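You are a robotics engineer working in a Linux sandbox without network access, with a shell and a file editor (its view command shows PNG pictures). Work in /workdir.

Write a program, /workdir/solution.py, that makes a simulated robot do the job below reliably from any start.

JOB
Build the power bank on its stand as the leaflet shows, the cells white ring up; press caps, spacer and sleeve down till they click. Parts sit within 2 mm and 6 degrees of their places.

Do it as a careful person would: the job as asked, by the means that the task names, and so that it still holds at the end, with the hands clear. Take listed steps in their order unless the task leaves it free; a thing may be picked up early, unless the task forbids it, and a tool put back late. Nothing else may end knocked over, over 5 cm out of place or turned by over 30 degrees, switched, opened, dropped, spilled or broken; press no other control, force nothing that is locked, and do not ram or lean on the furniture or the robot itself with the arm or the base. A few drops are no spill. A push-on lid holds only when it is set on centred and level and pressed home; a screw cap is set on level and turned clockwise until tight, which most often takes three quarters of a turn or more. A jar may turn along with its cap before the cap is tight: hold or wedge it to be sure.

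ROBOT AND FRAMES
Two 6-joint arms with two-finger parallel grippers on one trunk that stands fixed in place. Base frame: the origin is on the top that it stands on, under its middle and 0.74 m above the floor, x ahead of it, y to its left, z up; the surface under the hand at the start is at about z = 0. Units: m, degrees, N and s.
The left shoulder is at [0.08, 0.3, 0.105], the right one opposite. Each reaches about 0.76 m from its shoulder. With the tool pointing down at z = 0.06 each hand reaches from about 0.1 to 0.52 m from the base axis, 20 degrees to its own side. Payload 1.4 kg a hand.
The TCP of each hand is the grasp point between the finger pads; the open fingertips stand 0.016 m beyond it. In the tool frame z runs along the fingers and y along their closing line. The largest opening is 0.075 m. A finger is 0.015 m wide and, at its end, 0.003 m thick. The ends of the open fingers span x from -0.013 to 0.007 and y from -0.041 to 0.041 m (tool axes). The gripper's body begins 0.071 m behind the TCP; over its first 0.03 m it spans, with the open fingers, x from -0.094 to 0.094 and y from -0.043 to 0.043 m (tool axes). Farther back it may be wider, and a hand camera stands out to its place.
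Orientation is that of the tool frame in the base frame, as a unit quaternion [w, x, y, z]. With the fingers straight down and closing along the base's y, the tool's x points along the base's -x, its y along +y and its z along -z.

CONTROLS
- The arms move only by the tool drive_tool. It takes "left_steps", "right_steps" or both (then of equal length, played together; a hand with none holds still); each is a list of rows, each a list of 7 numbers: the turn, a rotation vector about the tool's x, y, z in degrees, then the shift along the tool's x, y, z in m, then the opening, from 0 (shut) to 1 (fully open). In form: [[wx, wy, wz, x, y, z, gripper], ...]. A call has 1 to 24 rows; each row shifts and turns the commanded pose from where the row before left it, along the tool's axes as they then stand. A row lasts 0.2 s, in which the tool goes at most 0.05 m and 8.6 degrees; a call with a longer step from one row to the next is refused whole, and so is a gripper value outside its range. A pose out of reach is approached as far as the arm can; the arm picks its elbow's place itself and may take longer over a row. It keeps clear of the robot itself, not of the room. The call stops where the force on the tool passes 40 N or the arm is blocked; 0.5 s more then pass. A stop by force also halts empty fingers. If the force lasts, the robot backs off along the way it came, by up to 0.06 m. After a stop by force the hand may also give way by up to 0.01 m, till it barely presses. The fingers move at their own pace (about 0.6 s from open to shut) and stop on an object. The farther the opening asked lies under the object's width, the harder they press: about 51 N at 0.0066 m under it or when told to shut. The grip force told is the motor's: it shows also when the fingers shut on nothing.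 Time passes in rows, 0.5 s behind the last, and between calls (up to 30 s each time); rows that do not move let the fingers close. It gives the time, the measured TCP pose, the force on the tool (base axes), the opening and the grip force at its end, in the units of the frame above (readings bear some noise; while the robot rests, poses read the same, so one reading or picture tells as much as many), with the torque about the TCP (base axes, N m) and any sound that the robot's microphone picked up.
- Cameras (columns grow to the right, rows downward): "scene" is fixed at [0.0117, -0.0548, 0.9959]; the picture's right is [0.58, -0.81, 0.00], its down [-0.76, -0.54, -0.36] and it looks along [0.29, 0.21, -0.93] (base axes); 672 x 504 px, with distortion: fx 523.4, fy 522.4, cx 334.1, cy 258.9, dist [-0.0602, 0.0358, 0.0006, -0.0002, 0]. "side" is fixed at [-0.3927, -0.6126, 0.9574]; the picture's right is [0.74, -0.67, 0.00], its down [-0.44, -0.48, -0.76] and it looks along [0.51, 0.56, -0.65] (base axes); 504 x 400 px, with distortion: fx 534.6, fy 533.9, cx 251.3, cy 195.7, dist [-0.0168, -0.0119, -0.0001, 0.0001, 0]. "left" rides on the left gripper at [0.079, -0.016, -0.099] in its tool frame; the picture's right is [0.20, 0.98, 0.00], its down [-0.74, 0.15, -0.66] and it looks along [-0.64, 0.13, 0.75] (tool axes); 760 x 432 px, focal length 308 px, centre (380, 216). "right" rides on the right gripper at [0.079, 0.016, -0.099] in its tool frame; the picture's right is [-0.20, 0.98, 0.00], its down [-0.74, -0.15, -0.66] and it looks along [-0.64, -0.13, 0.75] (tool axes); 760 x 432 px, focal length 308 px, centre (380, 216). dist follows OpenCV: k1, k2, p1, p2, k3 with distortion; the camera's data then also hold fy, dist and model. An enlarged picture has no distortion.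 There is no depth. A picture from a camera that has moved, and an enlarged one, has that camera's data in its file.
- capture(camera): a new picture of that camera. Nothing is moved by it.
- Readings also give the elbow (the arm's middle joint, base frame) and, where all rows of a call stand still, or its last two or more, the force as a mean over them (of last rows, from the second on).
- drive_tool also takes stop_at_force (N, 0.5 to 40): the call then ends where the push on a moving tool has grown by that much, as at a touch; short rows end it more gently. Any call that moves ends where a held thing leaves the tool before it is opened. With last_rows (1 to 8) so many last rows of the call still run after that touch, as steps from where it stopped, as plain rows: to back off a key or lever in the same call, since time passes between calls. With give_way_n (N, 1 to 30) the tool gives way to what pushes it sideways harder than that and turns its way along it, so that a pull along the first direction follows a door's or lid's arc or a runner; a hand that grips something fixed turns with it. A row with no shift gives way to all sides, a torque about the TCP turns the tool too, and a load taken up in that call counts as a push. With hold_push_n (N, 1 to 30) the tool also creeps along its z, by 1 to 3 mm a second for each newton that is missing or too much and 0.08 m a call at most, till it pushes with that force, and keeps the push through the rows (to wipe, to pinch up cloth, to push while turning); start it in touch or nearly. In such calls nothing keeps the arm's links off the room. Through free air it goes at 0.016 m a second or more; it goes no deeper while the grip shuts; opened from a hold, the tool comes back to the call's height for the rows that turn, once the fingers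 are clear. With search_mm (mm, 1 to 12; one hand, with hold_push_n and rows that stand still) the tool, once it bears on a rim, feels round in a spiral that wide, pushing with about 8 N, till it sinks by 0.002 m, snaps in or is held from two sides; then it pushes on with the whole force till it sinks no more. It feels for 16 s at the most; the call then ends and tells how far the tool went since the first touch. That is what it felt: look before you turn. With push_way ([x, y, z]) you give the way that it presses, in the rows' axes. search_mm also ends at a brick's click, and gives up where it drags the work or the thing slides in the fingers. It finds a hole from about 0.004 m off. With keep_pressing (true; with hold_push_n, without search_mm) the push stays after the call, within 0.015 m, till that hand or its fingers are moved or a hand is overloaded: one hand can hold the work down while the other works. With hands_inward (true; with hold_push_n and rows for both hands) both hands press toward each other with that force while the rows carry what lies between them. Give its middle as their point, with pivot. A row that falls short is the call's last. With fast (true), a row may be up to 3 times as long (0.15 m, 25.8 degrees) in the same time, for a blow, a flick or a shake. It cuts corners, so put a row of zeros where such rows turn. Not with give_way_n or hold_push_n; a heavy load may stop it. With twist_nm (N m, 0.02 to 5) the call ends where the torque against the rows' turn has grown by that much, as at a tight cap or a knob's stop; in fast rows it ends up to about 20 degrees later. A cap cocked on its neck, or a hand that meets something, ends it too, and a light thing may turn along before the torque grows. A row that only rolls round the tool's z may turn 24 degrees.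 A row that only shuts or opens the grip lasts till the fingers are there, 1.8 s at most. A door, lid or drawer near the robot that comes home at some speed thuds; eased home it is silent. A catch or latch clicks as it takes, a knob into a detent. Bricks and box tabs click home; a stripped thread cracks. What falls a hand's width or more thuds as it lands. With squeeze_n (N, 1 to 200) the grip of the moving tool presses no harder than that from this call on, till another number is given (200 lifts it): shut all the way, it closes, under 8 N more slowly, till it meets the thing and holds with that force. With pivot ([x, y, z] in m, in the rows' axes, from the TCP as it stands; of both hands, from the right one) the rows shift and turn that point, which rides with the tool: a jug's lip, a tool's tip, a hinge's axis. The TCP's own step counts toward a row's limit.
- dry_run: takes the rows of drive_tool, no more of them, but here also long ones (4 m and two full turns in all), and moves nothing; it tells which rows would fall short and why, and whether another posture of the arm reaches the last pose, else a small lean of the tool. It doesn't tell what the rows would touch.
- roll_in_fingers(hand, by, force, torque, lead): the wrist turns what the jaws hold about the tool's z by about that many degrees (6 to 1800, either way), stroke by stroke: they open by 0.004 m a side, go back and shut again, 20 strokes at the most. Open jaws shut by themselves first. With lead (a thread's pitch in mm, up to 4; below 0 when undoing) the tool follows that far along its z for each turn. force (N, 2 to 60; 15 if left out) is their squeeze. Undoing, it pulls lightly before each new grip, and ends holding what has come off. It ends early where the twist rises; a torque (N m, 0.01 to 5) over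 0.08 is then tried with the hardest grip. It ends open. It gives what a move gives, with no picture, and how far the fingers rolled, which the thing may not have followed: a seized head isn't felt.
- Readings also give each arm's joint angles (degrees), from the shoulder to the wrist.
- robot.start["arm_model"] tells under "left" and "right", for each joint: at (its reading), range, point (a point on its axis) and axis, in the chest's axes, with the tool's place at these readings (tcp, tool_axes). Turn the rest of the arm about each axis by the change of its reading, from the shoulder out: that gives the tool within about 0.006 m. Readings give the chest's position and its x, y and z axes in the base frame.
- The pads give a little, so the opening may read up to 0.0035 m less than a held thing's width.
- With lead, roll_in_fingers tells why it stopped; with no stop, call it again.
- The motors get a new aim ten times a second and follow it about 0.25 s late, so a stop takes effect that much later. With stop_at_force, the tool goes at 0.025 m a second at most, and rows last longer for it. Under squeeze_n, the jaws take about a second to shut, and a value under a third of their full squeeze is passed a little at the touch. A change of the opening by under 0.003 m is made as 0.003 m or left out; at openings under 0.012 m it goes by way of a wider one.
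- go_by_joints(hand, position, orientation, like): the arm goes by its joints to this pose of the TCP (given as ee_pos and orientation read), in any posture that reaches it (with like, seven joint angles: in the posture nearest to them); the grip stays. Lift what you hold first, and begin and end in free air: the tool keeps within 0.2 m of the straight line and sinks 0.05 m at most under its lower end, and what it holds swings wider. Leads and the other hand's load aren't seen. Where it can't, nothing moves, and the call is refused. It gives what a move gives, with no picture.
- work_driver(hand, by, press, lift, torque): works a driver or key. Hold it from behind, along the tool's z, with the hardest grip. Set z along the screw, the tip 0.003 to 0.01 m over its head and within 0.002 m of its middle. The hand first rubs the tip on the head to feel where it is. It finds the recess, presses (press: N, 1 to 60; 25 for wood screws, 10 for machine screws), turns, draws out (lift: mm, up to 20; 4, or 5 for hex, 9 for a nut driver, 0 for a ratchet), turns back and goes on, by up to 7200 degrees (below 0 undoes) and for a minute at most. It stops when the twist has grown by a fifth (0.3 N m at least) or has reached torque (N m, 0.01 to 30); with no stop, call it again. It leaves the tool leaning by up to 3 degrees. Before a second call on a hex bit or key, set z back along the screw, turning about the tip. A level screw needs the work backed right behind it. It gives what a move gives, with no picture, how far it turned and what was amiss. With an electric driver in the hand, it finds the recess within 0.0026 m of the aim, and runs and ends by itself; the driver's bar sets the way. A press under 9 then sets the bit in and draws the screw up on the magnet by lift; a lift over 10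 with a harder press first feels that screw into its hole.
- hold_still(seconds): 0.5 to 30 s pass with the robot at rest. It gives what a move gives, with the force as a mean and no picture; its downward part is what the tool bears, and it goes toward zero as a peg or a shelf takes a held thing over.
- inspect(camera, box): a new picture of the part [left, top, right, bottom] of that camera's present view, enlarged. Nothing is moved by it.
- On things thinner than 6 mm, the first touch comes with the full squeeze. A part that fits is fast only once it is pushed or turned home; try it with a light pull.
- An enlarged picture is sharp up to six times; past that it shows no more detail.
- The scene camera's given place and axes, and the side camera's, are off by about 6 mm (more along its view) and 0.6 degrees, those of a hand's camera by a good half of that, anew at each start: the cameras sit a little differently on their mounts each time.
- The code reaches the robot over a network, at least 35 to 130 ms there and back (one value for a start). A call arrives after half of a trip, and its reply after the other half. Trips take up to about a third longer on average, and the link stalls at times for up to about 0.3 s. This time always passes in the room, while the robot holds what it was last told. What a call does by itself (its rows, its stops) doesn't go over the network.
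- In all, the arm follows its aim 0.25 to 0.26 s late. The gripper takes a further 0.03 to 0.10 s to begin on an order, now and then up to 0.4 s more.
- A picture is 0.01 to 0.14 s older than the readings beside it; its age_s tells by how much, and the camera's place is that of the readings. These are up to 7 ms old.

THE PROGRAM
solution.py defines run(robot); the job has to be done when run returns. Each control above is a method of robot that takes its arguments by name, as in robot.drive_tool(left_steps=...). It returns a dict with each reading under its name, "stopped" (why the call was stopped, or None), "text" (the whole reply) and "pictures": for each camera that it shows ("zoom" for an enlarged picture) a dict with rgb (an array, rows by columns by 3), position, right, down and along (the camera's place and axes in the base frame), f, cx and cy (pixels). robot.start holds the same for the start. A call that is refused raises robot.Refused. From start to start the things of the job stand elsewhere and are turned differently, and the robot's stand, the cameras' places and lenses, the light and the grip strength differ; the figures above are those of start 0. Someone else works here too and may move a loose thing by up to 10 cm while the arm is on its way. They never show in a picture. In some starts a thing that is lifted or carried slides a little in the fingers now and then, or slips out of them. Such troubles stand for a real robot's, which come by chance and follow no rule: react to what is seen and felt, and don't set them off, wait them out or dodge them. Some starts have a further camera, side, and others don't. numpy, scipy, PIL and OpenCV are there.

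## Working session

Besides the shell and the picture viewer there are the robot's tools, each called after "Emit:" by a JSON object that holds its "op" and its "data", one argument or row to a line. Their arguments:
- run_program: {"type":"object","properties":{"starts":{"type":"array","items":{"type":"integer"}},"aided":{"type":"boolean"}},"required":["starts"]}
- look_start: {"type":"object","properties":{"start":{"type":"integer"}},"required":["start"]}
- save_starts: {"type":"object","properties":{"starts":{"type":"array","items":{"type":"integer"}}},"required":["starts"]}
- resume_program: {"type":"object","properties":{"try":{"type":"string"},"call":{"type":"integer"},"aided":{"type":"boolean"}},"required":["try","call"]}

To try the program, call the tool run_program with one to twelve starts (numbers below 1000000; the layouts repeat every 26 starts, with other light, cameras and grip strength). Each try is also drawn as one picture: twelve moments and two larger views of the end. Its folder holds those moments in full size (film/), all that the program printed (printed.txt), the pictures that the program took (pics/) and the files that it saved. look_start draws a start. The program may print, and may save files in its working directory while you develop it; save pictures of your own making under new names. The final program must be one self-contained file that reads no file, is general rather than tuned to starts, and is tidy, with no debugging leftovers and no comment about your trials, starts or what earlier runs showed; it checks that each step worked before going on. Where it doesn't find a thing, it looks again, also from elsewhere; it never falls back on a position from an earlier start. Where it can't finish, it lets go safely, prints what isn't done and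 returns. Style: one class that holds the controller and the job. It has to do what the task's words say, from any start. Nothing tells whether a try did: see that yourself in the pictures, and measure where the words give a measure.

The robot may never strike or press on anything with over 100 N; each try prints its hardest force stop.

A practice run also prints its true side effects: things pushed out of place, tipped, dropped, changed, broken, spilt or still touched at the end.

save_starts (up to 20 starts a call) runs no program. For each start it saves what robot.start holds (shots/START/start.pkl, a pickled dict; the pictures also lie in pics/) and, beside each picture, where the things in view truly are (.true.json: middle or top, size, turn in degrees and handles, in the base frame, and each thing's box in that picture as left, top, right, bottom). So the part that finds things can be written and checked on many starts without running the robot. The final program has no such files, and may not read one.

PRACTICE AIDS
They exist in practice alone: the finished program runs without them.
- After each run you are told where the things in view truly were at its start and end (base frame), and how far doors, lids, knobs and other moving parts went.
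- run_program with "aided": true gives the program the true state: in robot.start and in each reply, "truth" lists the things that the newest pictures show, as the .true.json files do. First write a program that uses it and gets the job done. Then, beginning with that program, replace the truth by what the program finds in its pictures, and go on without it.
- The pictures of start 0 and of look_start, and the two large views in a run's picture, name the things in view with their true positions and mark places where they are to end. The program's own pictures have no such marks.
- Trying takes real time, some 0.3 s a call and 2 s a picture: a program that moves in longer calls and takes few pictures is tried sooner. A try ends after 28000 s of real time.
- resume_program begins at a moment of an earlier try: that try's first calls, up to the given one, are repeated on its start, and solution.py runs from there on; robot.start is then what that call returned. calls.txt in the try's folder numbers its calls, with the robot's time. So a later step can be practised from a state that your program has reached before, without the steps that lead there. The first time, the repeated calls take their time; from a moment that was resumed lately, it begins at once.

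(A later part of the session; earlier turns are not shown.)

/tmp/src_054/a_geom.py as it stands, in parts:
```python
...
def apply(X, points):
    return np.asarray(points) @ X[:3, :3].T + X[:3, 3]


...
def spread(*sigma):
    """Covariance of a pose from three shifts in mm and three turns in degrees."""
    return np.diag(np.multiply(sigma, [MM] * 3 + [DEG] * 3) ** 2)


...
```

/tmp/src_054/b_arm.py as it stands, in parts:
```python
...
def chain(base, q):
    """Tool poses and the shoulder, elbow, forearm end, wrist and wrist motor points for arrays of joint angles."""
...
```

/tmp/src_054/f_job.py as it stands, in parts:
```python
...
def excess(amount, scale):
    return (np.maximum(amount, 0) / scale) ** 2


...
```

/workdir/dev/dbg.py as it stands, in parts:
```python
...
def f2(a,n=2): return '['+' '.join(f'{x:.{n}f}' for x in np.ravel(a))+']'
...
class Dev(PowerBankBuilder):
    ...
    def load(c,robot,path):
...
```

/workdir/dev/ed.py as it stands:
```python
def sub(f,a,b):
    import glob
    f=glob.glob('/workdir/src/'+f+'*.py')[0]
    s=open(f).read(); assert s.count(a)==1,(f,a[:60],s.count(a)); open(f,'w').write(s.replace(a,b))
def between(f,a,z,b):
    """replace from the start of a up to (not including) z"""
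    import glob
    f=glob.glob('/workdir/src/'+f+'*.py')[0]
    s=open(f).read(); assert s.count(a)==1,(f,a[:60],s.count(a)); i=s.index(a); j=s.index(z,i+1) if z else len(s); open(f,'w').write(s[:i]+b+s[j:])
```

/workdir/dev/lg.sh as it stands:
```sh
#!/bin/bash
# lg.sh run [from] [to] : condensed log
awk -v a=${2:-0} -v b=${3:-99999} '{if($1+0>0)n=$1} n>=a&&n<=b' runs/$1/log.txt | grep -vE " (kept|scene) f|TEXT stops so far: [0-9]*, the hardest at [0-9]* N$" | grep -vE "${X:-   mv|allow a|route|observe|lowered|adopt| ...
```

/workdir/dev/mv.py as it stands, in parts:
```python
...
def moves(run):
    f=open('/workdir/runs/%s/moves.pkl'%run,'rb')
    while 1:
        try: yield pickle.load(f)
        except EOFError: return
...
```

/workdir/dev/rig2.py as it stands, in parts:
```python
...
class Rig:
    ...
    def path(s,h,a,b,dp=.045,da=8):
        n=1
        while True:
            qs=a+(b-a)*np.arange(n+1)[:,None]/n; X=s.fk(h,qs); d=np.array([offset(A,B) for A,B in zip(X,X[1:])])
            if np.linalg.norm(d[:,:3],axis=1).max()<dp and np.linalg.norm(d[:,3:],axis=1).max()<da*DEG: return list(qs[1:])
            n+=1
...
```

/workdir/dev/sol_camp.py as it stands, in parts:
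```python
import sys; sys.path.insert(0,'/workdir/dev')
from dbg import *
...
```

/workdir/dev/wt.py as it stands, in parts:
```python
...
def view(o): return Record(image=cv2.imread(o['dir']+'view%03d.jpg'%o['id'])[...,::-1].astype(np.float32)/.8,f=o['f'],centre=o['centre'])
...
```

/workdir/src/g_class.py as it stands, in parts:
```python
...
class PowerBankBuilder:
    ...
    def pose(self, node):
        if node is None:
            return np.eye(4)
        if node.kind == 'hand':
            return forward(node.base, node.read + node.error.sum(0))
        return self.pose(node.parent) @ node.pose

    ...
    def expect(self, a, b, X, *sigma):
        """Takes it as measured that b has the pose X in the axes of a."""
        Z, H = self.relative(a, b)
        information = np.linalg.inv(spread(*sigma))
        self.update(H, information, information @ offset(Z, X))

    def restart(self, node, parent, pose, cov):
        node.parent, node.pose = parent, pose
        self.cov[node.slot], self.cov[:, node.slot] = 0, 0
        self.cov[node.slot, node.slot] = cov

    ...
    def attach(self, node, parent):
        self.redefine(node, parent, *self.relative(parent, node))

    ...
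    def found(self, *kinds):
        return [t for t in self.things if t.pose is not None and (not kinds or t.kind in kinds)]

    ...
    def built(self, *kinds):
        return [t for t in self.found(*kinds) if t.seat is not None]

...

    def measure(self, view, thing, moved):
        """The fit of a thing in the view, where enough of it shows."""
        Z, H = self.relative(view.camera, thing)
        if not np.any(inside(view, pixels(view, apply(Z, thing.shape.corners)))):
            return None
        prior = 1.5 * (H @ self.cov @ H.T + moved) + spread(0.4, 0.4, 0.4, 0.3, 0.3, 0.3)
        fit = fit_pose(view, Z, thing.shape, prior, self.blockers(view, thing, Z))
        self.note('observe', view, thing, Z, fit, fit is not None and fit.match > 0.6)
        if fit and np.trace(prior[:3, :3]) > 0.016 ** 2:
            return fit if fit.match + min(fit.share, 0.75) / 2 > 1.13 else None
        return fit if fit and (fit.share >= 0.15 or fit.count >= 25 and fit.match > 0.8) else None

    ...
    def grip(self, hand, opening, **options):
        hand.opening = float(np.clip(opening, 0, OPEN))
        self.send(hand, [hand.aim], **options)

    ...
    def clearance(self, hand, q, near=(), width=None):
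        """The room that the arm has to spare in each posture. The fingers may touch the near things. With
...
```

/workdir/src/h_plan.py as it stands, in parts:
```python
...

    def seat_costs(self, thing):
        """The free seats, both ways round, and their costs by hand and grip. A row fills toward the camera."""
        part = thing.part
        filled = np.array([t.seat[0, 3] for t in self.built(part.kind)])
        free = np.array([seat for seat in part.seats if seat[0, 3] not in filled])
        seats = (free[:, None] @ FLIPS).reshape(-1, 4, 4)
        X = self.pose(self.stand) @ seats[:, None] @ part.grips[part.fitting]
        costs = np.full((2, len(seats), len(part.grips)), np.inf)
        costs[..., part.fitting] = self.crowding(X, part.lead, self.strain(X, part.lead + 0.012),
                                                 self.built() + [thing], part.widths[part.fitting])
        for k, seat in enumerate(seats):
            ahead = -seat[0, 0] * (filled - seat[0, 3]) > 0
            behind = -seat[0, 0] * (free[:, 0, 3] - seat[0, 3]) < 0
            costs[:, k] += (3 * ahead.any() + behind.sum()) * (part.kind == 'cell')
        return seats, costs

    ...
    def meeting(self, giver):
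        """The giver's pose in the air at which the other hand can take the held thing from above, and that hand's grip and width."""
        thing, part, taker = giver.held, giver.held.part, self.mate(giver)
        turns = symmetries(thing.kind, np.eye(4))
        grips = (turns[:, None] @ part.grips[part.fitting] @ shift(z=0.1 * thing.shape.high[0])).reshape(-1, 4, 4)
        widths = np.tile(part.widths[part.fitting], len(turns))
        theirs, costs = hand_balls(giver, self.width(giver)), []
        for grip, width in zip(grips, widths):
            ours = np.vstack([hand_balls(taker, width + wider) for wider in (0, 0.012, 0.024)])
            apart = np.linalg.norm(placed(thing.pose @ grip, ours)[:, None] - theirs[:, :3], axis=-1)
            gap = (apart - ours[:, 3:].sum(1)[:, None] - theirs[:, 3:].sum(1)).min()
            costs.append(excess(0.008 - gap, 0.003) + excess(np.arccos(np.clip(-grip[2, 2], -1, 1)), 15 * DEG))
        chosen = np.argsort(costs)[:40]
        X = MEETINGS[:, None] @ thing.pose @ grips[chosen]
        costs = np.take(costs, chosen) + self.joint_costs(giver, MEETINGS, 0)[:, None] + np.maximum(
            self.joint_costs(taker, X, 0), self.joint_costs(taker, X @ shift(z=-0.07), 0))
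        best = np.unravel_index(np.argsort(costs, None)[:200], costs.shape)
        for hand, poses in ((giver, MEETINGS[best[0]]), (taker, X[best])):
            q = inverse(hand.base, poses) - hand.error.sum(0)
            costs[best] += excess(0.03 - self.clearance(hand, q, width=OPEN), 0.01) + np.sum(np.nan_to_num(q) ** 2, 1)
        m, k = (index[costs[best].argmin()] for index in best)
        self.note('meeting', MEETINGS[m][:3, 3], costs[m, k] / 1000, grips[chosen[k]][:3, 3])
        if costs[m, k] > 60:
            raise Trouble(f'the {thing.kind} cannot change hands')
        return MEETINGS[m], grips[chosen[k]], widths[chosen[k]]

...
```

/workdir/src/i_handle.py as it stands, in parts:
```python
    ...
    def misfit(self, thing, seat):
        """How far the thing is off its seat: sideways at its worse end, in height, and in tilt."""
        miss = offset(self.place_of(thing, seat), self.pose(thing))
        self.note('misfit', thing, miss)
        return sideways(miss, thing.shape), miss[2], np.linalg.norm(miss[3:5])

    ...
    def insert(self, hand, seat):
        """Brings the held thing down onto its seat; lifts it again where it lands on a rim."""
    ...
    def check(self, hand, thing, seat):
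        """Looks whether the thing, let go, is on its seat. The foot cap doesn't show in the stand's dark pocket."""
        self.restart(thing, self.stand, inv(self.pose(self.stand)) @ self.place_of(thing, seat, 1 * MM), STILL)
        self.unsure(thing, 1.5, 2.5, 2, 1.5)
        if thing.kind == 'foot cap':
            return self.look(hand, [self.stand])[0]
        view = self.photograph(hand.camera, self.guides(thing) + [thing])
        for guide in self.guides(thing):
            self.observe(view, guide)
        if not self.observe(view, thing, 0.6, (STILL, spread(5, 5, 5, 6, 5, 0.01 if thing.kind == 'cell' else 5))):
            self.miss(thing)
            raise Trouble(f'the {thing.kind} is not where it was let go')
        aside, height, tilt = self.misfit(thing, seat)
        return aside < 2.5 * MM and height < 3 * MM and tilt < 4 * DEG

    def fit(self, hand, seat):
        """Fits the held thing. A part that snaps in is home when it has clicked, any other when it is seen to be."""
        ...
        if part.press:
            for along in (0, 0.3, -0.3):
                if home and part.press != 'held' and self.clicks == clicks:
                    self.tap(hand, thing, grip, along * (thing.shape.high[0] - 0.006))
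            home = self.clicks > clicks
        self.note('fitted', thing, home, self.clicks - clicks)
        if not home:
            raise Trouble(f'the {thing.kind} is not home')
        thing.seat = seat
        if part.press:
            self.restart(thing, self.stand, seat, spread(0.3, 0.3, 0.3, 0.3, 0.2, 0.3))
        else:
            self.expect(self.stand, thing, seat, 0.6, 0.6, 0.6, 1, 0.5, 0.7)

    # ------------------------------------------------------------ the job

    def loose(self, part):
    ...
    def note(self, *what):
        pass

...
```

```bash
cd /workdir && X='allow a|route|adopt|SNAP| mv' W=150 dev/lg.sh 054_start81 353 358;  X='allow a|route|adopt|SNAP' W=150 dev/lg.sh 054_start81 386 422 | cut -c1-140 | head -70; python3 dev/show.py 054_start81 358,672,390,393 "cols=2,gamma=.8"
```

```text
353 misfit cell [0.8 -1.3 14.5 -1.4 0.6 0.5] F [0.4]
354 observe cell right f522 NO m0.43 s0.39 [-0.0 0.7 0.0 0.2 0.2 0.1]
354 observe cell right f522 NO m0.56 s0.35 [7.6 0.8 3.5 0.7 -6.5 0.3]
354 observe spacer right f522 OK m0.87 s0.18 [-0.3 -1.2 -0.1 -0.1 0.3 -0.1]
354 observe stand right f522 OK m0.81 s0.13 [-0.5 0.0 -0.2 0.0 0.1 -0.0]
354 observe cell right f522 NO None
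354 observe cell right f522 NO None
354 misfit cell [0.8 -0.1 14.6 -1.3 0.5 0.5] F [0.4]
358 observe spacer right f491 OK m0.86 s0.08 [0.3 0.2 1.0 0.0 -0.1 -0.0]
358 observe stand right f491 OK m0.89 s0.05 [-0.3 -0.0 0.0 0.1 -0.1 -0.0]
358 observe cell right f491 OK m0.74 s0.25 [-0.0 0.8 0.1 -0.3 0.0 0.0]
358 observe cell right f491 OK m0.67 s0.58 [-0.7 0.0 -0.1 0.0 -0.1 -0.0]
358 observe cell right f491 NO m0.51 s0.48 [0.1 3.8 0.7 2.2 1.1 -0.0]
358 observe cell right f491 NO m0.54 s0.43 [-1.8 3.9 0.4 2.0 -5.2 -0.0]
358 LOST cell [340 12 55]
358 TROUBLE the cell is not where it was let go
386 width cell 17.50
387    mv l 6 t590 d [0.0 1.0 -7.4 6.4 -0.0 0.0] miss [-0.00 0.08 0.23 -0.11 0.00 -0.00] F [-3.4 3.2 -2.5]
388    mv l 7 t592 d [-10.4 1.7 -11.1 5.2 -0.7 12.3] miss [-0.18 -0.30 0.69 -0.50 -0.34 -0.12] F [-2.2 3.6 -1.8]
389 observe cell left f893 OK m0.64 s0.68 [-1.6 1.5 2.2 1.3 4.8 0.2]
389 observe cell left f893 OK m0.62 s0.68 [-2.0 1.5 2.7 1.2 6.3 0.1]
390 observe cell left f307 OK m0.75 s0.69 [-0.6 1.6 1.1 1.4 3.6 0.3]
391    mv l 13 t596 d [15.0 -18.9 29.4 -9.1 -1.6 14.8] miss [0.06 0.01 0.33 0.40 -0.36 0.30] F [2.2 -1.8 0.5]
392 observe cell left f893 NO m0.51 s0.67 [-4.3 0.3 3.7 0.1 8.7 0.0]
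392 observe cell left f893 NO m0.54 s0.68 [-3.6 0.2 2.6 -0.3 9.8 -0.1]
393 observe cell left f307 NO m0.54 s0.66 [-7.2 -0.1 7.1 -0.8 17.5 -0.1]
393 TROUBLE the cell sits badly in the fingers
394 observe cell left f307 OK m0.76 s0.72 [-0.4 0.3 -0.9 0.1 2.6 0.0]
394 observe cell left f307 OK m0.75 s0.71 [0.1 0.4 -2.0 -0.0 3.3 0.0]
395    mv l 23 t601 d [-29.7 -7.2 21.4 -18.1 -2.7 20.0] miss [-0.32 0.42 0.13 -0.35 0.33 -0.95] F [0.6 0.0 -0.4]
396 observe cell left f881 OK m1.00 s0.75 [1.9 0.3 -2.9 0.4 -2.6 0.0]
397    mv l 4 t603 d [0.6 2.5 -0.7 0.5 -0.9 1.2] miss [-0.12 0.13 -0.20 0.21 0.04 -0.28] F [-0.1 2.1 -0.8]
398    mv l 8 t605 d [0.1 0.3 2.6 -3.1 -0.0 0.3] miss [0.18 0.27 -1.28 1.26 -0.26 0.32] F [-0.1 0.2 7.3]
400    mv l 6 t608 d [0.1 -0.7 -6.2 7.0 -0.0 0.1] miss [0.14 -0.16 -0.29 0.14 0.01 0.44] F [-0.4 -0.3 -0.6]
401 observe cell left f307 OK m0.92 s1.00 [0.9 0.3 -0.3 -0.6 -0.2 0.1]
402    mv l 14 t612 d [64.8 -25.1 14.3 18.1 -0.3 4.2] miss [-0.10 -0.92 -0.14 0.26 -0.10 0.20] F [1.8 -1.0 1.5]
415    mv l 18 t617 d [-38.4 37.5 -41.1 -4.8 -9.7 40.3] miss [0.27 -0.27 0.25 -0.50 0.17 -0.18] F [-3.0 1.9 -1.3]
416 observe stand left f307 OK m0.75 s0.51 [2.1 0.2 -2.1 -0.1 -0.3 -0.3]
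417 observe cell left f1116 NO m0.01 s0.74 [0.0 0.1 0.1 -0.0 0.0 0.0]
418    mv l 18 t621 d [38.2 -36.3 41.0 5.0 9.6 -40.3] miss [0.30 -0.32 0.06 0.06 0.00 0.40] F [1.6 0.2 0.5]
420    mv r 26 t628 d [102.6 35.1 -39.0 -10.3 5.4 -18.2] miss [-0.16 -0.45 0.18 -0.51 0.27 -0.24] F [-2.7 -2.8 -1.1]
421 observe stand right f307 OK m0.75 s0.40 [1.3 -1.3 -0.6 -0.1 -0.0 0.2]
422 observe cell right f1110 NO m0.01 s0.74 [0.3 -0.3 0.2 0.0 0.0 -0.1]
422 LOST cell [381 4 54]
422 PLAN cell [202 -20 -0] tilt 0 right w18 skew [0 0] tip [1 0 50] lean 10 roll -0 cost 5.0 seat 0/-1
```

View /workdir/v/a.png

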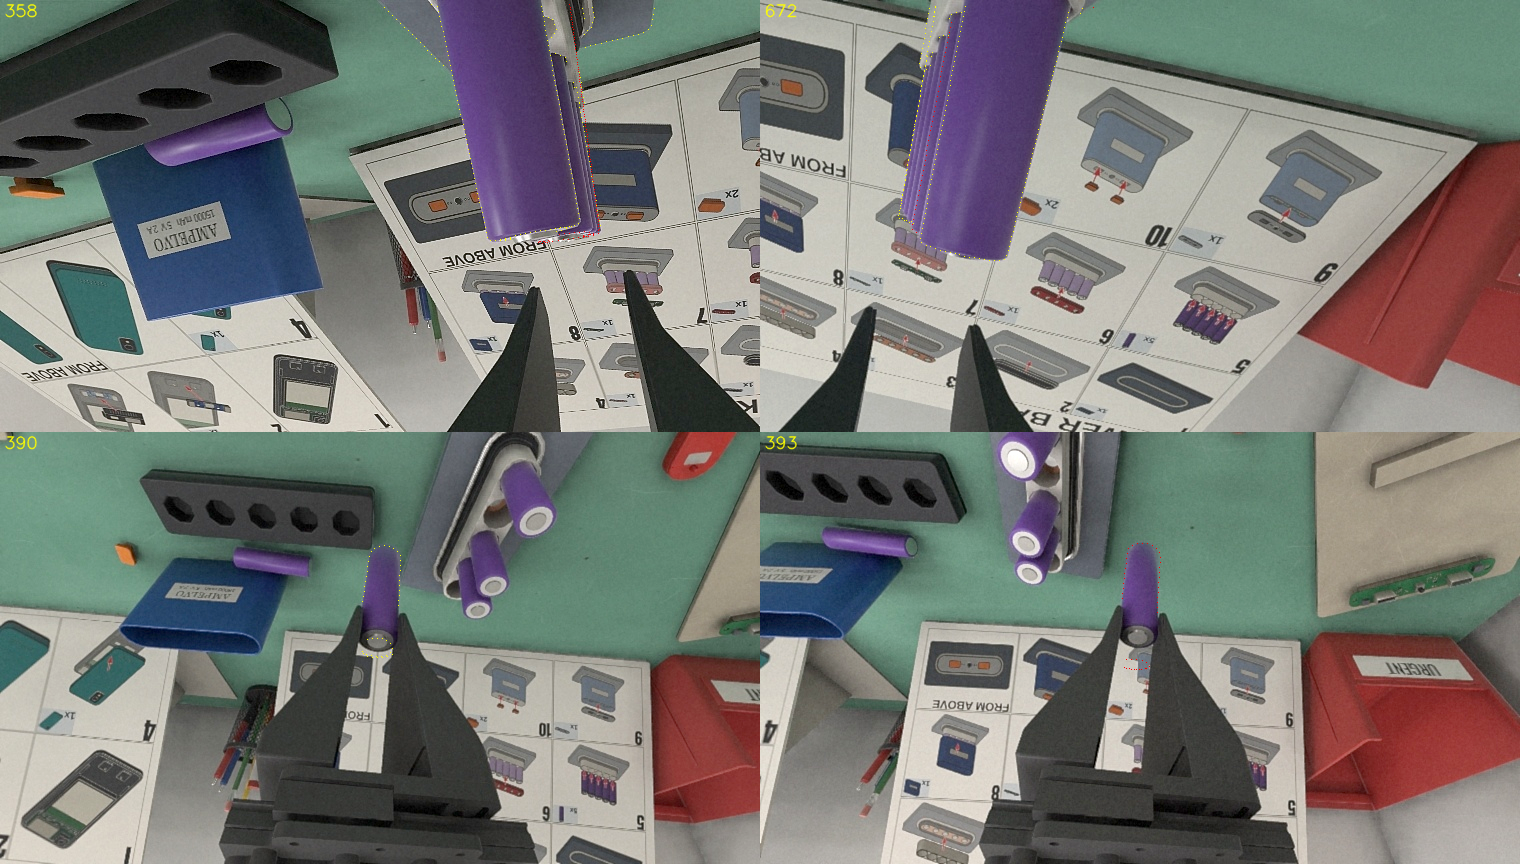

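```bash
cd /workdir && X='   mv|allow a|route|observe|lowered|adopt|fingers\}|align|press|SNAP|every row|identify|width' W=150 dev/lg.sh 054_start81 130 332 | head -90
```

```text
130 misfit plate [0.5 0.2 8.9 -0.3 -1.1 0.4] F [3.6]
131 misfit plate [0.6 0.1 9.6 -0.3 -1.1 0.4] F [3.6]
134 misfit plate [0.5 0.1 0.9 -0.0 -0.0 0.4] F []
134 fitted plate True 0
   TRUE plate [0.0 0.0 21.0] [0.019, 0.022] yaw 0.0 tilt 0
134 PLAN spacer [108 5 0] tilt 0 left w22 skew [0 0] tip [0 0 11] lean 20 roll 0 cost 2.3 seat 0/-1
151 misfit spacer [-1.5 -0.1 3.1 -0.1 0.3 -0.2] F [0.3]
152 misfit spacer [-1.5 -0.1 3.1 -0.1 0.3 -0.2] F [3.3]
153 misfit spacer [-1.5 -0.1 3.1 -0.1 0.3 -0.2] F [4.9]
154 misfit spacer [-1.8 -0.2 2.4 -0.1 0.5 -0.3] F [7.2]
155 misfit spacer [-1.4 0.5 2.6 -0.1 0.4 -0.2] F [7.2]
   TEXT heard: snap
160 fitted spacer True 1
   TRUE spacer [0.0 0.0 32.0] [0.021, 0.043] yaw 0.0 tilt 0
160 PLAN cell [231 -90 -0] tilt 0 right w18 skew [0 0] tip [-1 0 50] lean -10 roll 0 cost 0.7 seat 42/1
180 misfit cell [0.5 0.7 16.9 0.4 -0.9 0.6] F [0.2]
181 misfit cell [0.5 0.5 15.0 0.6 -1.0 0.6] F [0.2]
182 misfit cell [0.6 0.4 15.0 0.6 -0.9 0.6] F [0.2]
186 misfit cell [0.5 0.3 -0.1 0.2 -0.3 -0.0] F []
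186 fitted cell True 0
   TRUE cell [42.4 0.6 55.0] [0.022, 0.087] yaw 73.0 tilt 0
186 PLAN cell [210 -255 0] tilt 0 right w18 skew [0 0] tip [-1 0 50] lean -10 roll -0 cost 2.0 seat 21/1
195 INJECT cell ['move', 'travel'] 9 41
195 LOST cell [238 -244 63]
195 TROUBLE injected drop
208 rough cell [270 -234 17]
   TRUTH cell [283 -232 9] z [-0.003, 0.022] yaw 110.0 tilt 90 | est [273 -235 9] yaw -70 tilt 90
214 ends -1.0 0
214 IDENT True
   TRUTH cell [283 -232 9] z [-0.003, 0.022] yaw 110.0 tilt 90 | est [274 -236 9] yaw -160 tilt 90
214 PLAN cell [198 -346 0] tilt 0 right w18 skew [0 0] tip [-3 0 51] lean -30 roll -0 cost 4.8 seat 21/1
225 INJECT cell ['move', 'travel'] 55 72
225 LOST cell [335 -117 101]
225 TROUBLE injected drop
239 rough cell [393 -156 9]
   TRUTH cell [400 -149 9] z [-0.003, 0.022] yaw 176.0 tilt 90 | est [394 -158 9] yaw 177 tilt 90
245 ends -1.0 0
245 IDENT True
   TRUTH cell [400 -149 9] z [-0.003, 0.022] yaw 176.0 tilt 90 | est [393 -155 9] yaw -95 tilt 90
245 PLAN cell [509 -216 0] tilt 0 right w18 skew [0 0] tip [2 0 50] lean 20 roll -0 cost 6.6 seat -42/-1
265 misfit cell [-0.9 -0.7 16.0 0.3 0.5 -6.8] F [-0.9]
266 misfit cell [-0.4 -1.3 11.6 -0.2 0.7 -6.9] F [-1.2]
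267 misfit cell [-0.6 -0.3 12.0 -0.1 0.6 -6.9] F [-1.2]
271 misfit cell [0.5 -0.2 0.2 -0.0 0.1 -0.0] F []
271 fitted cell True 0
   TRUE cell [42.4 0.6 55.0] [0.022, 0.087] yaw 73.0 tilt 0
   TRUE cell [-41.6 0.5 55.0] [0.022, 0.087] yaw -88.0 tilt 0
271 PLAN cell [454 -67 0] tilt 0 right w18 skew [0 0] tip [1 0 50] lean 10 roll -0 cost 6.4 seat -21/-1
293 misfit cell [0.3 -0.5 18.1 -0.3 0.6 -1.6] F [-0.1]
294 misfit cell [-0.2 -1.2 12.0 -0.9 1.1 -1.6] F [-0.5]
295 misfit cell [0.0 -0.4 12.5 -0.8 1.1 -1.6] F [-0.5]
299 misfit cell [0.4 -0.2 0.1 0.1 0.2 -0.0] F []
299 fitted cell True 0
   TRUE cell [42.4 0.6 55.0] [0.022, 0.087] yaw 73.0 tilt 0
   TRUE cell [-41.6 0.5 55.0] [0.022, 0.087] yaw -88.0 tilt 0
   TRUE cell [-21.4 0.7 55.0] [0.022, 0.087] yaw -71.0 tilt 0
299 PLAN cell [243 -246 9] tilt 90 right w18 skew [0 0] tip [6 0 57] lean 10 roll -0 cost 19.8 aside
   TEXT stopped in row 21 (right hand): the held thing left the tool; the commanded pose is now the measured one
310 LOST cell [254 -220 41]
310 TROUBLE the right arm was stopped: stopped in row 21 (right hand): the held thing left the tool; the commanded pose is now the measured one
324 rough cell [249 -219 9]
   TRUTH cell [258 -214 9] z [-0.003, 0.022] yaw 37.0 tilt 90 | est [250 -220 12] yaw -143 tilt 87
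331 ends -1.0 1.0
331 IDENT True
   TRUTH cell [258 -214 9] z [-0.003, 0.022] yaw 37.0 tilt 90 | est [250 -218 9] yaw -50 tilt 90
331 PLAN cell [231 -192 9] tilt 90 right w18 skew [0 0] tip [5 0 53] lean -30 roll -0 cost 14.3 seat 0/-1
```

```bash
cd /workdir && X='allow a|adopt|SNAP' W=150 dev/lg.sh 054_start81 372 386 | cut -c1-150 | head -70; python3 dev/show.py 054_start81 378,381,383,389 "cols=2,gamma=.8"
```

```text
372 rough cell [344 8 45]
372 route left 0.0 [1 -9 13 -46 18 -10 -46 18 -10]
373    mv l 12 t564 d [-46.6 26.8 -23.6 -15.5 2.1 -6.1] miss [0.40 0.11 0.18 -0.37 0.15 0.09] F [-1.6 2.3 -1.3]
375 route left 0.0 [-45 18 -10 -32 16 -5 -32 16 -5]
376    mv l 14 t568 d [13.8 -1.7 5.5 -1.2 -29.5 71.0] miss [0.02 0.16 0.11 -0.25 0.47 -0.59] F [2.9 -2.0 0.0]
   TRUTH cell [344 16 55] z [0.022, 0.087] yaw 37.0 tilt 0 | est [343 8 58] yaw -157 tilt 26
378 identify cell 25:41/59 154:117/89 24:0/47 155:92/91 8:230/96 171:186/95 0r:364/96 90r:0/0 90r:0/8 0:333/97 179:187/96 0:332/96 179:182/95
378 ends 2.0 0
378 IDENT True
   TRUTH cell [344 16 55] z [0.022, 0.087] yaw 37.0 tilt 0 | est [341 11 52] yaw -44 tilt 1
378 PLAN cell [341 10 20] tilt 1 left w18 skew [0 0] tip [1 0 50] lean 10 roll -0 cost 4.3 seat 0/-1
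378 route left 0.0 [-32 16 -5 -43 30 -27 -43 30 -27]
380    mv l 25 t578 d [-11.8 13.8 -22.5 15.1 35.0 -120.9] miss [-0.15 -0.24 0.52 -0.24 0.28 -0.02] F [-0.9 2.2 -0.9]
381 observe cell left f307 OK m0.88 s0.74 [-0.8 1.7 -0.3 0.4 -0.1 -0.2]
381 observe cell left f307 OK m1.00 s0.42 [34.9 -15.0 2.3 0.2 -0.0 1.4]
382    mv l 6 t580 d [2.7 8.8 -10.3 1.2 -0.5 2.6] miss [-0.03 0.27 -0.38 0.33 -0.18 0.00] F [-2.6 3.0 -1.7]
383 observe cell left f995 NO m0.60 s0.62 [3.9 0.5 -1.7 -0.3 0.4 -0.2]
384    mv l 10 t583 d [0.6 -1.0 8.5 -7.7 -0.2 0.5] miss [-0.02 0.63 -0.15 0.02 -0.50 0.22] F [3.9 -3.1 0.0]
384 lowered [1.40 -0.81 3.50 -0.10 0.68 0.25]
385    mv l 13 t586 d [0.0 -0.5 0.0 0.0 0.0 0.0] miss [0.00 -0.09 0.00 0.00 0.00 0.00] F [-1.4 0.2 0.2]
385 lowered [0.57 -1.01 -0.80 0.39 0.32 0.18]
386 width cell 17.50
```

View /workdir/v/a.png

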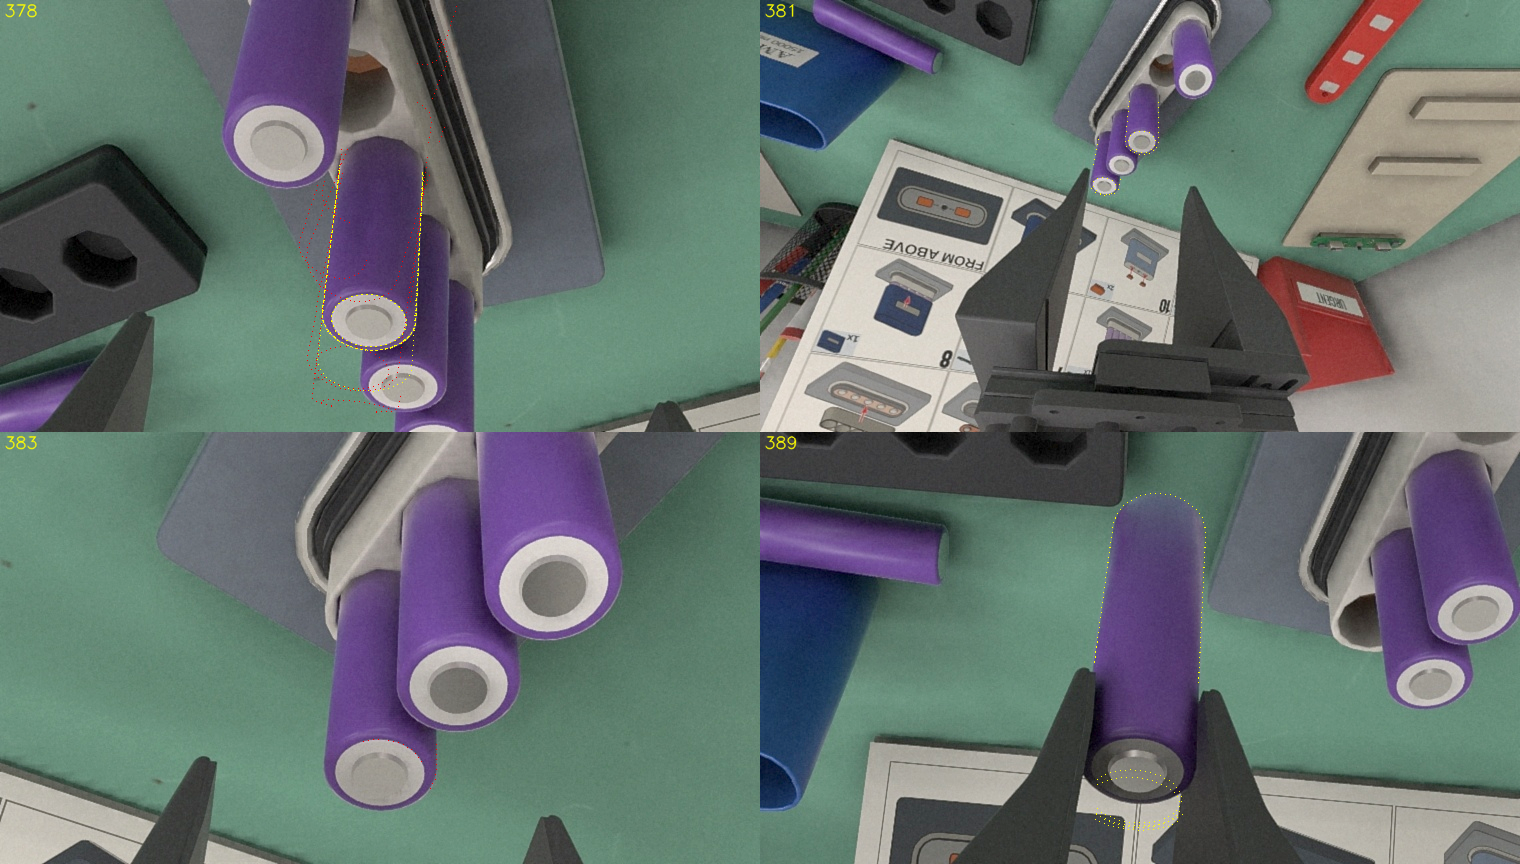

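```bash
cd /workdir && X='allow a|adopt|SNAP' W=200 dev/lg.sh 054_start81 568 577 | head -30; cat src/b_arm.py | sed -n 1,82p; grep -h "leant" runs/0[45]*/log.txt | cut -c1-120 | sort | uniq -c | sort -rn | head; grep -l "leant" runs/0[45]*/log.txt
```

```text
568    mv r 4 t842 d [0.0 -1.7 -1.4 3.1 0.0 0.0] miss [0.00 0.36 0.01 0.03 -0.50 0.40] F [-0.2 -0.4 -1.5]
568 TROUBLE the cell does not go in
569 observe cell right f307 OK m0.86 s0.69 [-0.2 -0.0 0.6 -0.1 0.4 0.0]
569 observe cell right f307 OK m0.86 s0.69 [0.7 -0.2 1.1 -0.3 -0.2 0.1]
569 meeting [290 -50 190] 24.85 [0 -0 65]
569 route right 0.0 [77 25 17 46 -21 29 46 -21 29]
572    mv r 63 t857 d [-31.6 -46.2 11.5 0.2 55.9 199.4] miss [-0.14 -0.52 -0.20 0.45 0.13 -0.52] F [1.1 1.4 0.1]
573 observe cell right f1164 OK m0.99 s0.73 [0.2 0.0 -0.4 0.0 -0.3 0.2]
573 route left 0.0 [1 -8 13 -62 -33 49 -62 -33 49]
   TEXT the left forearm leant on something, up to 30 N | stopped in row 17 (left hand): the arm was blocked (forearm on something outside); the commanded pose is now the measured one
   TEXT the left forearm leant on something, up to 10 N
575    mv l 19 t865 d [-62.5 -24.8 35.8 -75.1 22.0 -84.4] miss [61.51 24.23 -37.11 76.81 -20.25 83.45] F [-0.9 0.0 -2.1]
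575 TROUBLE the left arm was stopped: stopped in row 17 (left hand): the arm was blocked (forearm on something outside); the commanded pose is now the measured one
576 observe cell right f307 OK m1.00 s0.73 [-0.1 0.1 0.0 0.1 0.1 -0.0]
576 route right 0.0 [46 -22 28 67 -8 40 67 -8 40]
577    mv r 18 t870 d [21.5 14.1 11.6 0.6 -17.7 -37.7] miss [-0.41 0.71 -0.24 0.27 -0.56 -0.96] F [0.3 -0.2 1.5]


# ---------------------------------------------------------------- the arms

UPPER_ARM, FOREARM, WRIST_LINK = 0.264, np.array([0.245, 0.0, 0.06]), 0.074
SHOULDER = np.array([0.02, 0.0, 0.1051])
WRIST_TO_TCP, WRIST_MOTOR = np.array([0.044, 0.0, 0.1662]), np.array([0.0, 0.0, 0.05])
TOOL_AT_ZERO = np.array([[0.0, 0.0, 1.0], [0.0, 1.0, 0.0], [-1.0, 0.0, 0.0]])
BASES = {'left': np.array([0.06, 0.3, 0.0]), 'right': np.array([0.06, -0.3, 0.0])}
OPEN = 0.075
LIMITS = np.array([[-145, -86, -84, -87, -86, -116], [145, 115, 82, 87, 86, 116]]) * DEG
STRETCHED = np.array([-180, -180, -58, -180, -180, -180]) * DEG


def about(axis, angle):
    """Rotation matrices about the x (0), y (1) or z (2) axis for an array of angles."""
    R = np.zeros(np.shape(angle) + (3, 3))
    i, j = (axis + 1) % 3, (axis + 2) % 3
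    R[..., axis, axis] = 1
    R[..., i, i] = R[..., j, j] = np.cos(angle)
    R[..., j, i] = np.sin(angle)
    R[..., i, j] = -R[..., j, i]
    return R


def chain(base, q):
    """Tool poses and the shoulder, elbow, forearm end, wrist and wrist motor points for arrays of joint angles."""
    q = np.asarray(q)
    R = about(2, q[..., 0])
    joints = [base + R @ SHOULDER]
    for k, link in ((1, EZ * UPPER_ARM), (2, FOREARM), (3, EX * WRIST_LINK)):
        R = R @ about(1, q[..., k])
        joints.append(joints[-1] + R @ link)
    joints.append(joints[-1] + R @ WRIST_MOTOR)
    R = R @ about(2, q[..., 4]) @ about(0, q[..., 5]) @ TOOL_AT_ZERO
    X = np.zeros(q.shape[:-1] + (4, 4))
    X[..., :3, :3], X[..., :3, 3], X[..., 3, 3] = R, joints[3] + R @ WRIST_TO_TCP, 1
    return X, np.stack(joints, -2)


def forward(base, q):
    return chain(base, q)[0]


def inverse(base, X):
    """Joint angles (elbow up) for arrays of tool poses; NaN where the arm is too short."""
    R = X[..., :3, :3]
    w = X[..., :3, 3] - R @ WRIST_TO_TCP - base
    q1 = np.arctan2(w[..., 1], w[..., 0])
    M = about(2, -q1) @ R @ TOOL_AT_ZERO.T
    pitch = np.arctan2(-M[..., 2, 0], M[..., 0, 0])
    a = np.hypot(w[..., 0], w[..., 1]) - WRIST_LINK * np.cos(pitch) - SHOULDER[0]
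    b = w[..., 2] + WRIST_LINK * np.sin(pitch) - SHOULDER[2]
    fore = np.linalg.norm(FOREARM)
    c = (a * a + b * b - UPPER_ARM ** 2 - fore ** 2) / (2 * UPPER_ARM * fore)
    bend = np.arccos(np.where(np.abs(c) < 0.98, c, np.nan))
    q2 = np.arctan2(a, b) - np.arctan2(fore * np.sin(bend), UPPER_ARM + fore * np.cos(bend))
    q3 = bend - np.arctan2(FOREARM[0], FOREARM[2])
    return np.stack([q1, q2, q3, pitch - q2 - q3, np.arcsin(np.clip(M[..., 1, 0], -1, 1)),
                     np.arctan2(-M[..., 1, 2], M[..., 1, 1])], -1)


def slack(q):
    """Distance of the joint angles from their nearest limit; negative where they are out of reach."""
    return np.nan_to_num(np.minimum(q - LIMITS[0], LIMITS[1] - q).min(-1), nan=-1.0)


def steps(base, path):
    """The tool's shifts and turns from each posture to the next."""
    X = forward(base, path)
    return np.array([offset(A, B) for A, B in zip(X, X[1:])])


def strides(base, path):
    """The lengths of those shifts and turns, as shares of a comfortable row."""
    return np.linalg.norm(steps(base, path).reshape(-1, 2, 3), axis=2) / [0.045, 8 * DEG]


def jacobian(base, q):
    """Motion of the tool along and about its own axes for each joint."""
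    X = forward(base, np.vstack([q, q + 1e-5 * np.eye(6)]))
    return np.array([offset(X[0], Y) for Y in X[1:]]).T / 1e-5
      2    TEXT the left forearm leant on something, up to 9 N
      2    TEXT the left forearm leant on something, up to 8 N
      2    TEXT the left forearm leant on something, up to 18 N
      2    TEXT the left forearm leant on something, up to 11 N
      2    TEXT the left forearm leant on something, up to 10 N
      1    TEXT the left forearm leant on something, up to 5 N
      1    TEXT the left forearm leant on something, up to 44 N | hardest press of base, trunk or arm so far: 43 N | stopped in 
      1    TEXT the left forearm leant on something, up to 42 N | hardest press of base, trunk or arm so far: 42 N | stopped in 
      1    TEXT the left forearm leant on something, up to 38 N | stopped in row 13 (left hand): the arm was blocked (forearm on
      1    TEXT the left forearm leant on something, up to 31 N
runs/040_start6/log.txt
runs/045_start6/log.txt
runs/047_start20/log.txt
runs/054_start81/log.txt
```

View /workdir/runs/054_start81/film.png

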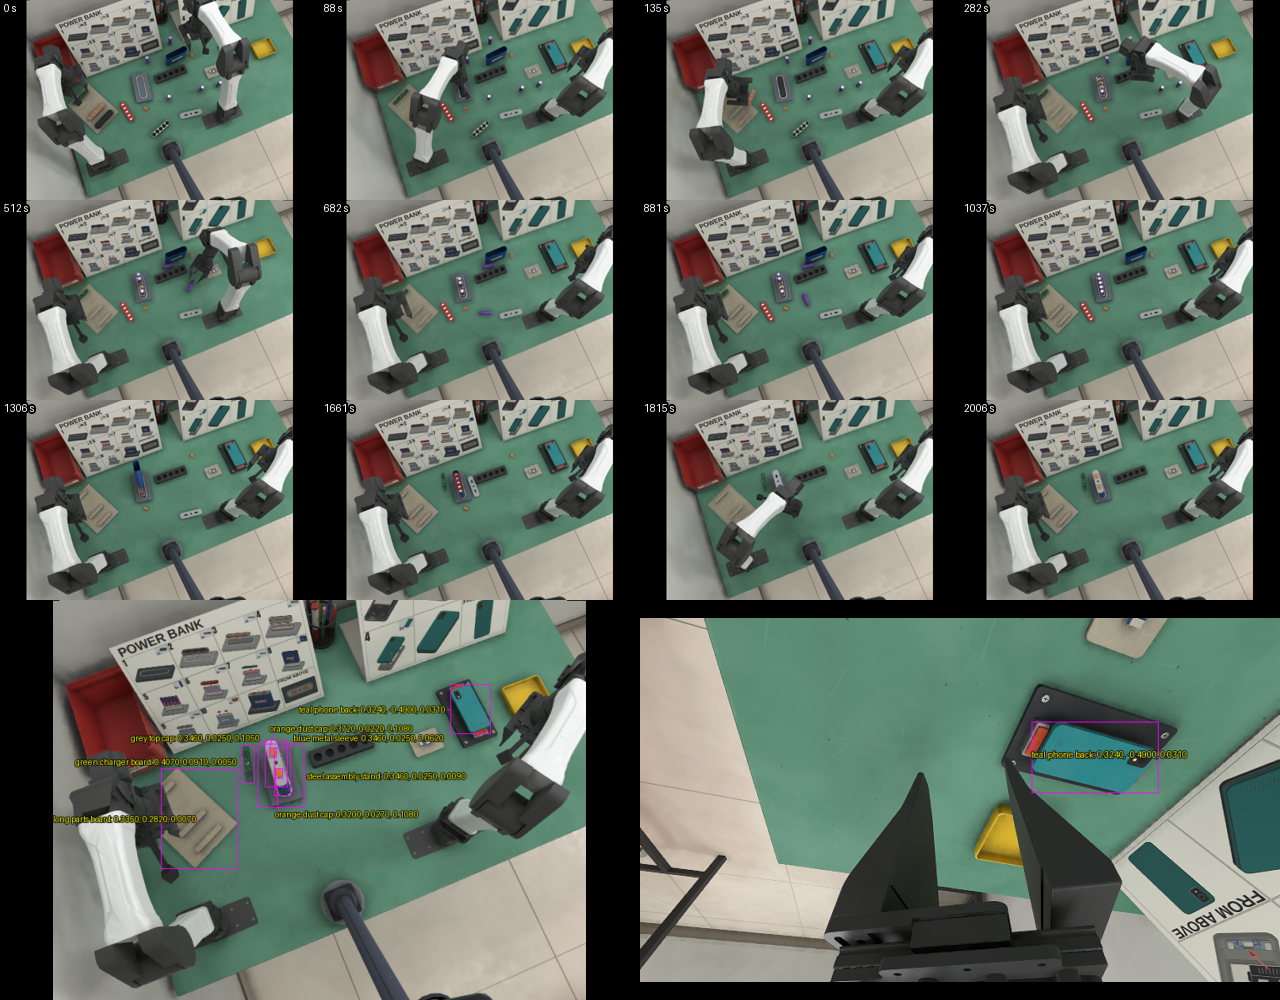

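```bash
cd /workdir && export OMP_NUM_THREADS=1 && cat > /tmp/t5.py <<'E'
import sys; sys.path.insert(0,'/workdir/dev')
from dbg import *
import re
for run in ('054_start81','047_start20','045_start6','040_start6'):
    try: b=Dev.load(None,f'runs/{run}/state_survey.pkl')
    except Exception as e: print(run,repr(e)); continue
    y=COLUMNS[...,1]; bare=b.heights==0
    wall=y[:,bare.sum(0)>10].max()-GRID
    print(run,'wall',round(wall,3), BENCH.ravel())
    with open(f'runs/{run}/moves.pkl','rb') as f:
        while True:
            try: m=pickle.load(f)
            except EOFError: break
            if m['stop'] and 'outside' in str(m['stop']):
                h=b.hands[m['hand']=='right']; q=m['r1']
                X,J=chain(h.base,q+h.error.sum(0)); print('  ',m['n'],f2(q/DEG,0),'elbow',f2(J[1]*1e3,0),'fore end',f2(J[2]*1e3,0),'clear %.0f'%(b.clearance(h,q,width=.05)*1e3))
E
python3 /tmp/t5.py
```

```text
054_start81 wall 0.424 [-0.1  -0.62  0.64  0.82]
   574 [-53 -31 44 19 17 -71] elbow [-8 393 332] fore end [141 189 332] clear -18
047_start20 FileNotFoundError(2, 'No such file or directory')
045_start6 wall 0.532 [-0.1  -0.62  0.64  0.82]
040_start6 wall 0.532 [-0.1  -0.62  0.64  0.82]
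   291 [52 -11 43 62 -3 -15] elbow [43 277 365] fore end [188 467 284] clear -15
   298 [53 -10 28 90 -2 -11] elbow [45 279 365] fore end [194 481 344] clear -14
   301 [52 -10 28 90 -2 -11] elbow [46 281 365] fore end [197 481 344] clear -14
   302 [52 -10 28 90 -2 -11] elbow [46 281 365] fore end [197 481 345] clear -14
```

```bash
cd /workdir && export OMP_NUM_THREADS=1 && python3 - <<'E'
import sys; sys.path.insert(0,'dev')
from ed import *
sub('h','np.argsort(costs, None)[:200]','np.argsort(costs, None)[:3000]')
sub('h','''            costs[best] += excess(0.03 - self.clearance(hand, q, width=OPEN), 0.01) + np.sum(np.nan_to_num(q) ** 2, 1)
''','''            room = self.clearance(hand, q, width=OPEN)
            costs[best] += excess(0.03 - room, 0.01) + excess(-room, 0.002) + np.sum(np.nan_to_num(q) ** 2, 1)
''')
sub('h','''    def seat_costs(self, thing):
        """The free seats, both ways round, and their costs by hand and grip. A row fills toward the camera."""
        part = thing.part
        filled = np.array([t.seat[0, 3] for t in self.built(part.kind)])
        free = np.array([seat for seat in part.seats if seat[0, 3] not in filled])
        seats = (free[:, None] @ FLIPS).reshape(-1, 4, 4)
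''','''    def free_seats(self, part):
        """The seats that a kind of part has still to fill, each both ways round."""
        filled = [t.seat[0, 3] for t in self.built(part.kind)]
        return np.array([seat @ flip for seat in part.seats if seat[0, 3] not in filled for flip in FLIPS])

    def seat_costs(self, thing):
        """The free seats, and their costs by hand and grip. A row fills toward the camera."""
        part, seats = thing.part, self.free_seats(thing.part)
        filled = np.array([t.seat[0, 3] for t in self.built(part.kind)])
''')
sub('h',"behind = -seat[0, 0] * (free[:, 0, 3] - seat[0, 3]) < 0","behind = -seat[0, 0] * (seats[::2, 0, 3] - seat[0, 3]) < 0")
sub('g','''        self.note('observe', view, thing, Z, fit, fit is not None and fit.match > 0.6)
''','''        self.note('observe', view, thing, Z, fit, fit is not None and fit.match > 0.6)
        if fit and self.mistaken(thing, self.pose(view.camera) @ fit.pose):
            return None
''')
sub('g','''    def measure(self, view, thing, moved):
''','''    def mistaken(self, thing, X):
        """Whether another part of the thing's kind is known to be at the pose X."""
        middles = [apply(self.pose(other), other.shape.middle) for other in self.found(thing.kind) if other is not thing]
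        return any(np.linalg.norm(middle - apply(X, thing.shape.middle)) < 0.008 for middle in middles)

    def measure(self, view, thing, moved):
''')
sub('i','''        aside, height, tilt = self.misfit(thing, seat)
        return aside < 2.5 * MM and height < 3 * MM and tilt < 4 * DEG
''','''        return self.on_seat(thing, seat)

    def on_seat(self, thing, seat):
        aside, height, tilt = self.misfit(thing, seat)
        return aside < 2.5 * MM and height < 3 * MM and tilt < 4 * DEG

    def count_in(self, thing, seat):
        """Takes the thing as fitted; one that has snapped in sits exactly."""
        thing.seat = seat
        if thing.part.press:
            self.restart(thing, self.stand, seat, spread(0.3, 0.3, 0.3, 0.3, 0.2, 0.3))
        else:
            self.attach(thing, self.stand)
            self.expect(self.stand, thing, seat, 0.6, 0.6, 0.6, 1, 0.5, 0.7)
''')
between('i','''        thing.seat = seat
        if part.press:
''','''
    # ------------------------------------------------------------ the job''','''        self.count_in(thing, seat)
''')
E
sed -n '/def fit(self/,/def loose/p' src/i_handle.py; cat dev/mock.py
```

```text
    def fit(self, hand, seat):
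        """Fits the held thing. A part that snaps in is home when it has clicked, any other when it is seen to be."""
        thing, part, clicks, grip = hand.held, hand.held.part, self.clicks, inv(hand.held.pose)
        try:
            self.insert(hand, seat)
            if part.press == 'held' and self.clicks == clicks:
                self.press(hand)
            if part.press and self.clicks == clicks:
                self.relax(hand)
            self.release(hand, self.stand, 0.015 if thing.kind == 'board' else 0.007)
        except Trouble:
            if thing.last is None or np.linalg.norm(apply(inv(self.pose(self.stand) @ seat), thing.last)[:2]) > 0.008:
                raise
            print(f'The {thing.kind} has slipped out right over its place.')
            thing.last = None
            self.grip(hand, 0.045)
            self.rise(hand, 0.025)
        home = self.clicks > clicks or self.check(hand, thing, seat)
        if part.press:
            for along in (0, 0.3, -0.3):
                if home and part.press != 'held' and self.clicks == clicks:
                    self.tap(hand, thing, grip, along * (thing.shape.high[0] - 0.006))
            home = self.clicks > clicks
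        self.note('fitted', thing, home, self.clicks - clicks)
        if not home:
            raise Trouble(f'the {thing.kind} is not home')
        self.count_in(thing, seat)

    # ------------------------------------------------------------ the job

    def loose(self, part):
from ana import *
import dbg
dbg._log[0]=open('/tmp/mock.log','w')
import inspect
exec(inspect.getsource(inverse).replace('def inverse','def inverse2').replace('0.98','0.9999'))
class Fake:
    Refused=KeyError
    def __init__(s,b):
        s.b=b; s.n=0; s.r=dict(b.reading); s.cmd={h.name:forward(h.base,h.aim) for h in b.hands}; s.q={h.name:h.read.copy() for h in b.hands}
    def dry_run(s,**kw): return dict(text='')
    def go_by_joints(s,**kw): return dict(s.r,text='')
    def drive_tool(s,**kw):
        s.n+=1
        for h in BASES:
            rows=kw.get(h+'_steps',[]); assert len(rows)<=24
            for r in rows:
                assert np.linalg.norm(r[:3])<=8.6 and np.linalg.norm(r[3:6])<=.05 and 0<=r[6]<=1,r
                s.cmd[h]=nudge(s.cmd[h],np.r_[r[3:6],np.array(r[:3])*DEG]); c=inverse2(BASES[h],s.cmd[h])
                if not slack(c)>-1.5*DEG: LOG('OUT OF REACH',f2(c/DEG)); s.r['text']='out of reach'; s.cmd[h]=forward(BASES[h],s.q[h]); return dict(s.r)
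                s.q[h]=np.clip(s.q[h],c-FRICTION,c+FRICTION); s.r['clock']+=.2
                s.r[h+'_width']=r[6]*.075 if r[6] else getattr(s.b,'expected',0)
            q=s.q[h]/DEG*SIGNS[h]+[0,0,90,0,90,0]; s.r[h+'_joint angles']=list(np.insert(q,2,0).round(1))
        s.r['text']=''; s.r['stopped']=None; return dict(s.r)
class Mock(Dev):
    def photograph(s,camera,things=()): s.robot.n+=1; return Record(camera=camera)
    def read_label(s,v,t): pass
    def study_fingers(s,h): pass
    def press(s,hand): s.clicks+=1
    def observe(s,view,thing,least=.6,moves=None): s.expect(view.camera,thing,s.relative(view.camera,thing)[0],.2,.2,.2,.2,.2,.2); return True
    def carve(s,v): pass
    def count_parts(s,v): pass
    def close_on(s,hand,thing,w,*a): s.expected=w; return super().close_on(hand,thing,w,*a)
    def snap(s,t): pass
def mock(path):
    b=Mock.load(None,path); b.robot=Fake(b); return b
```

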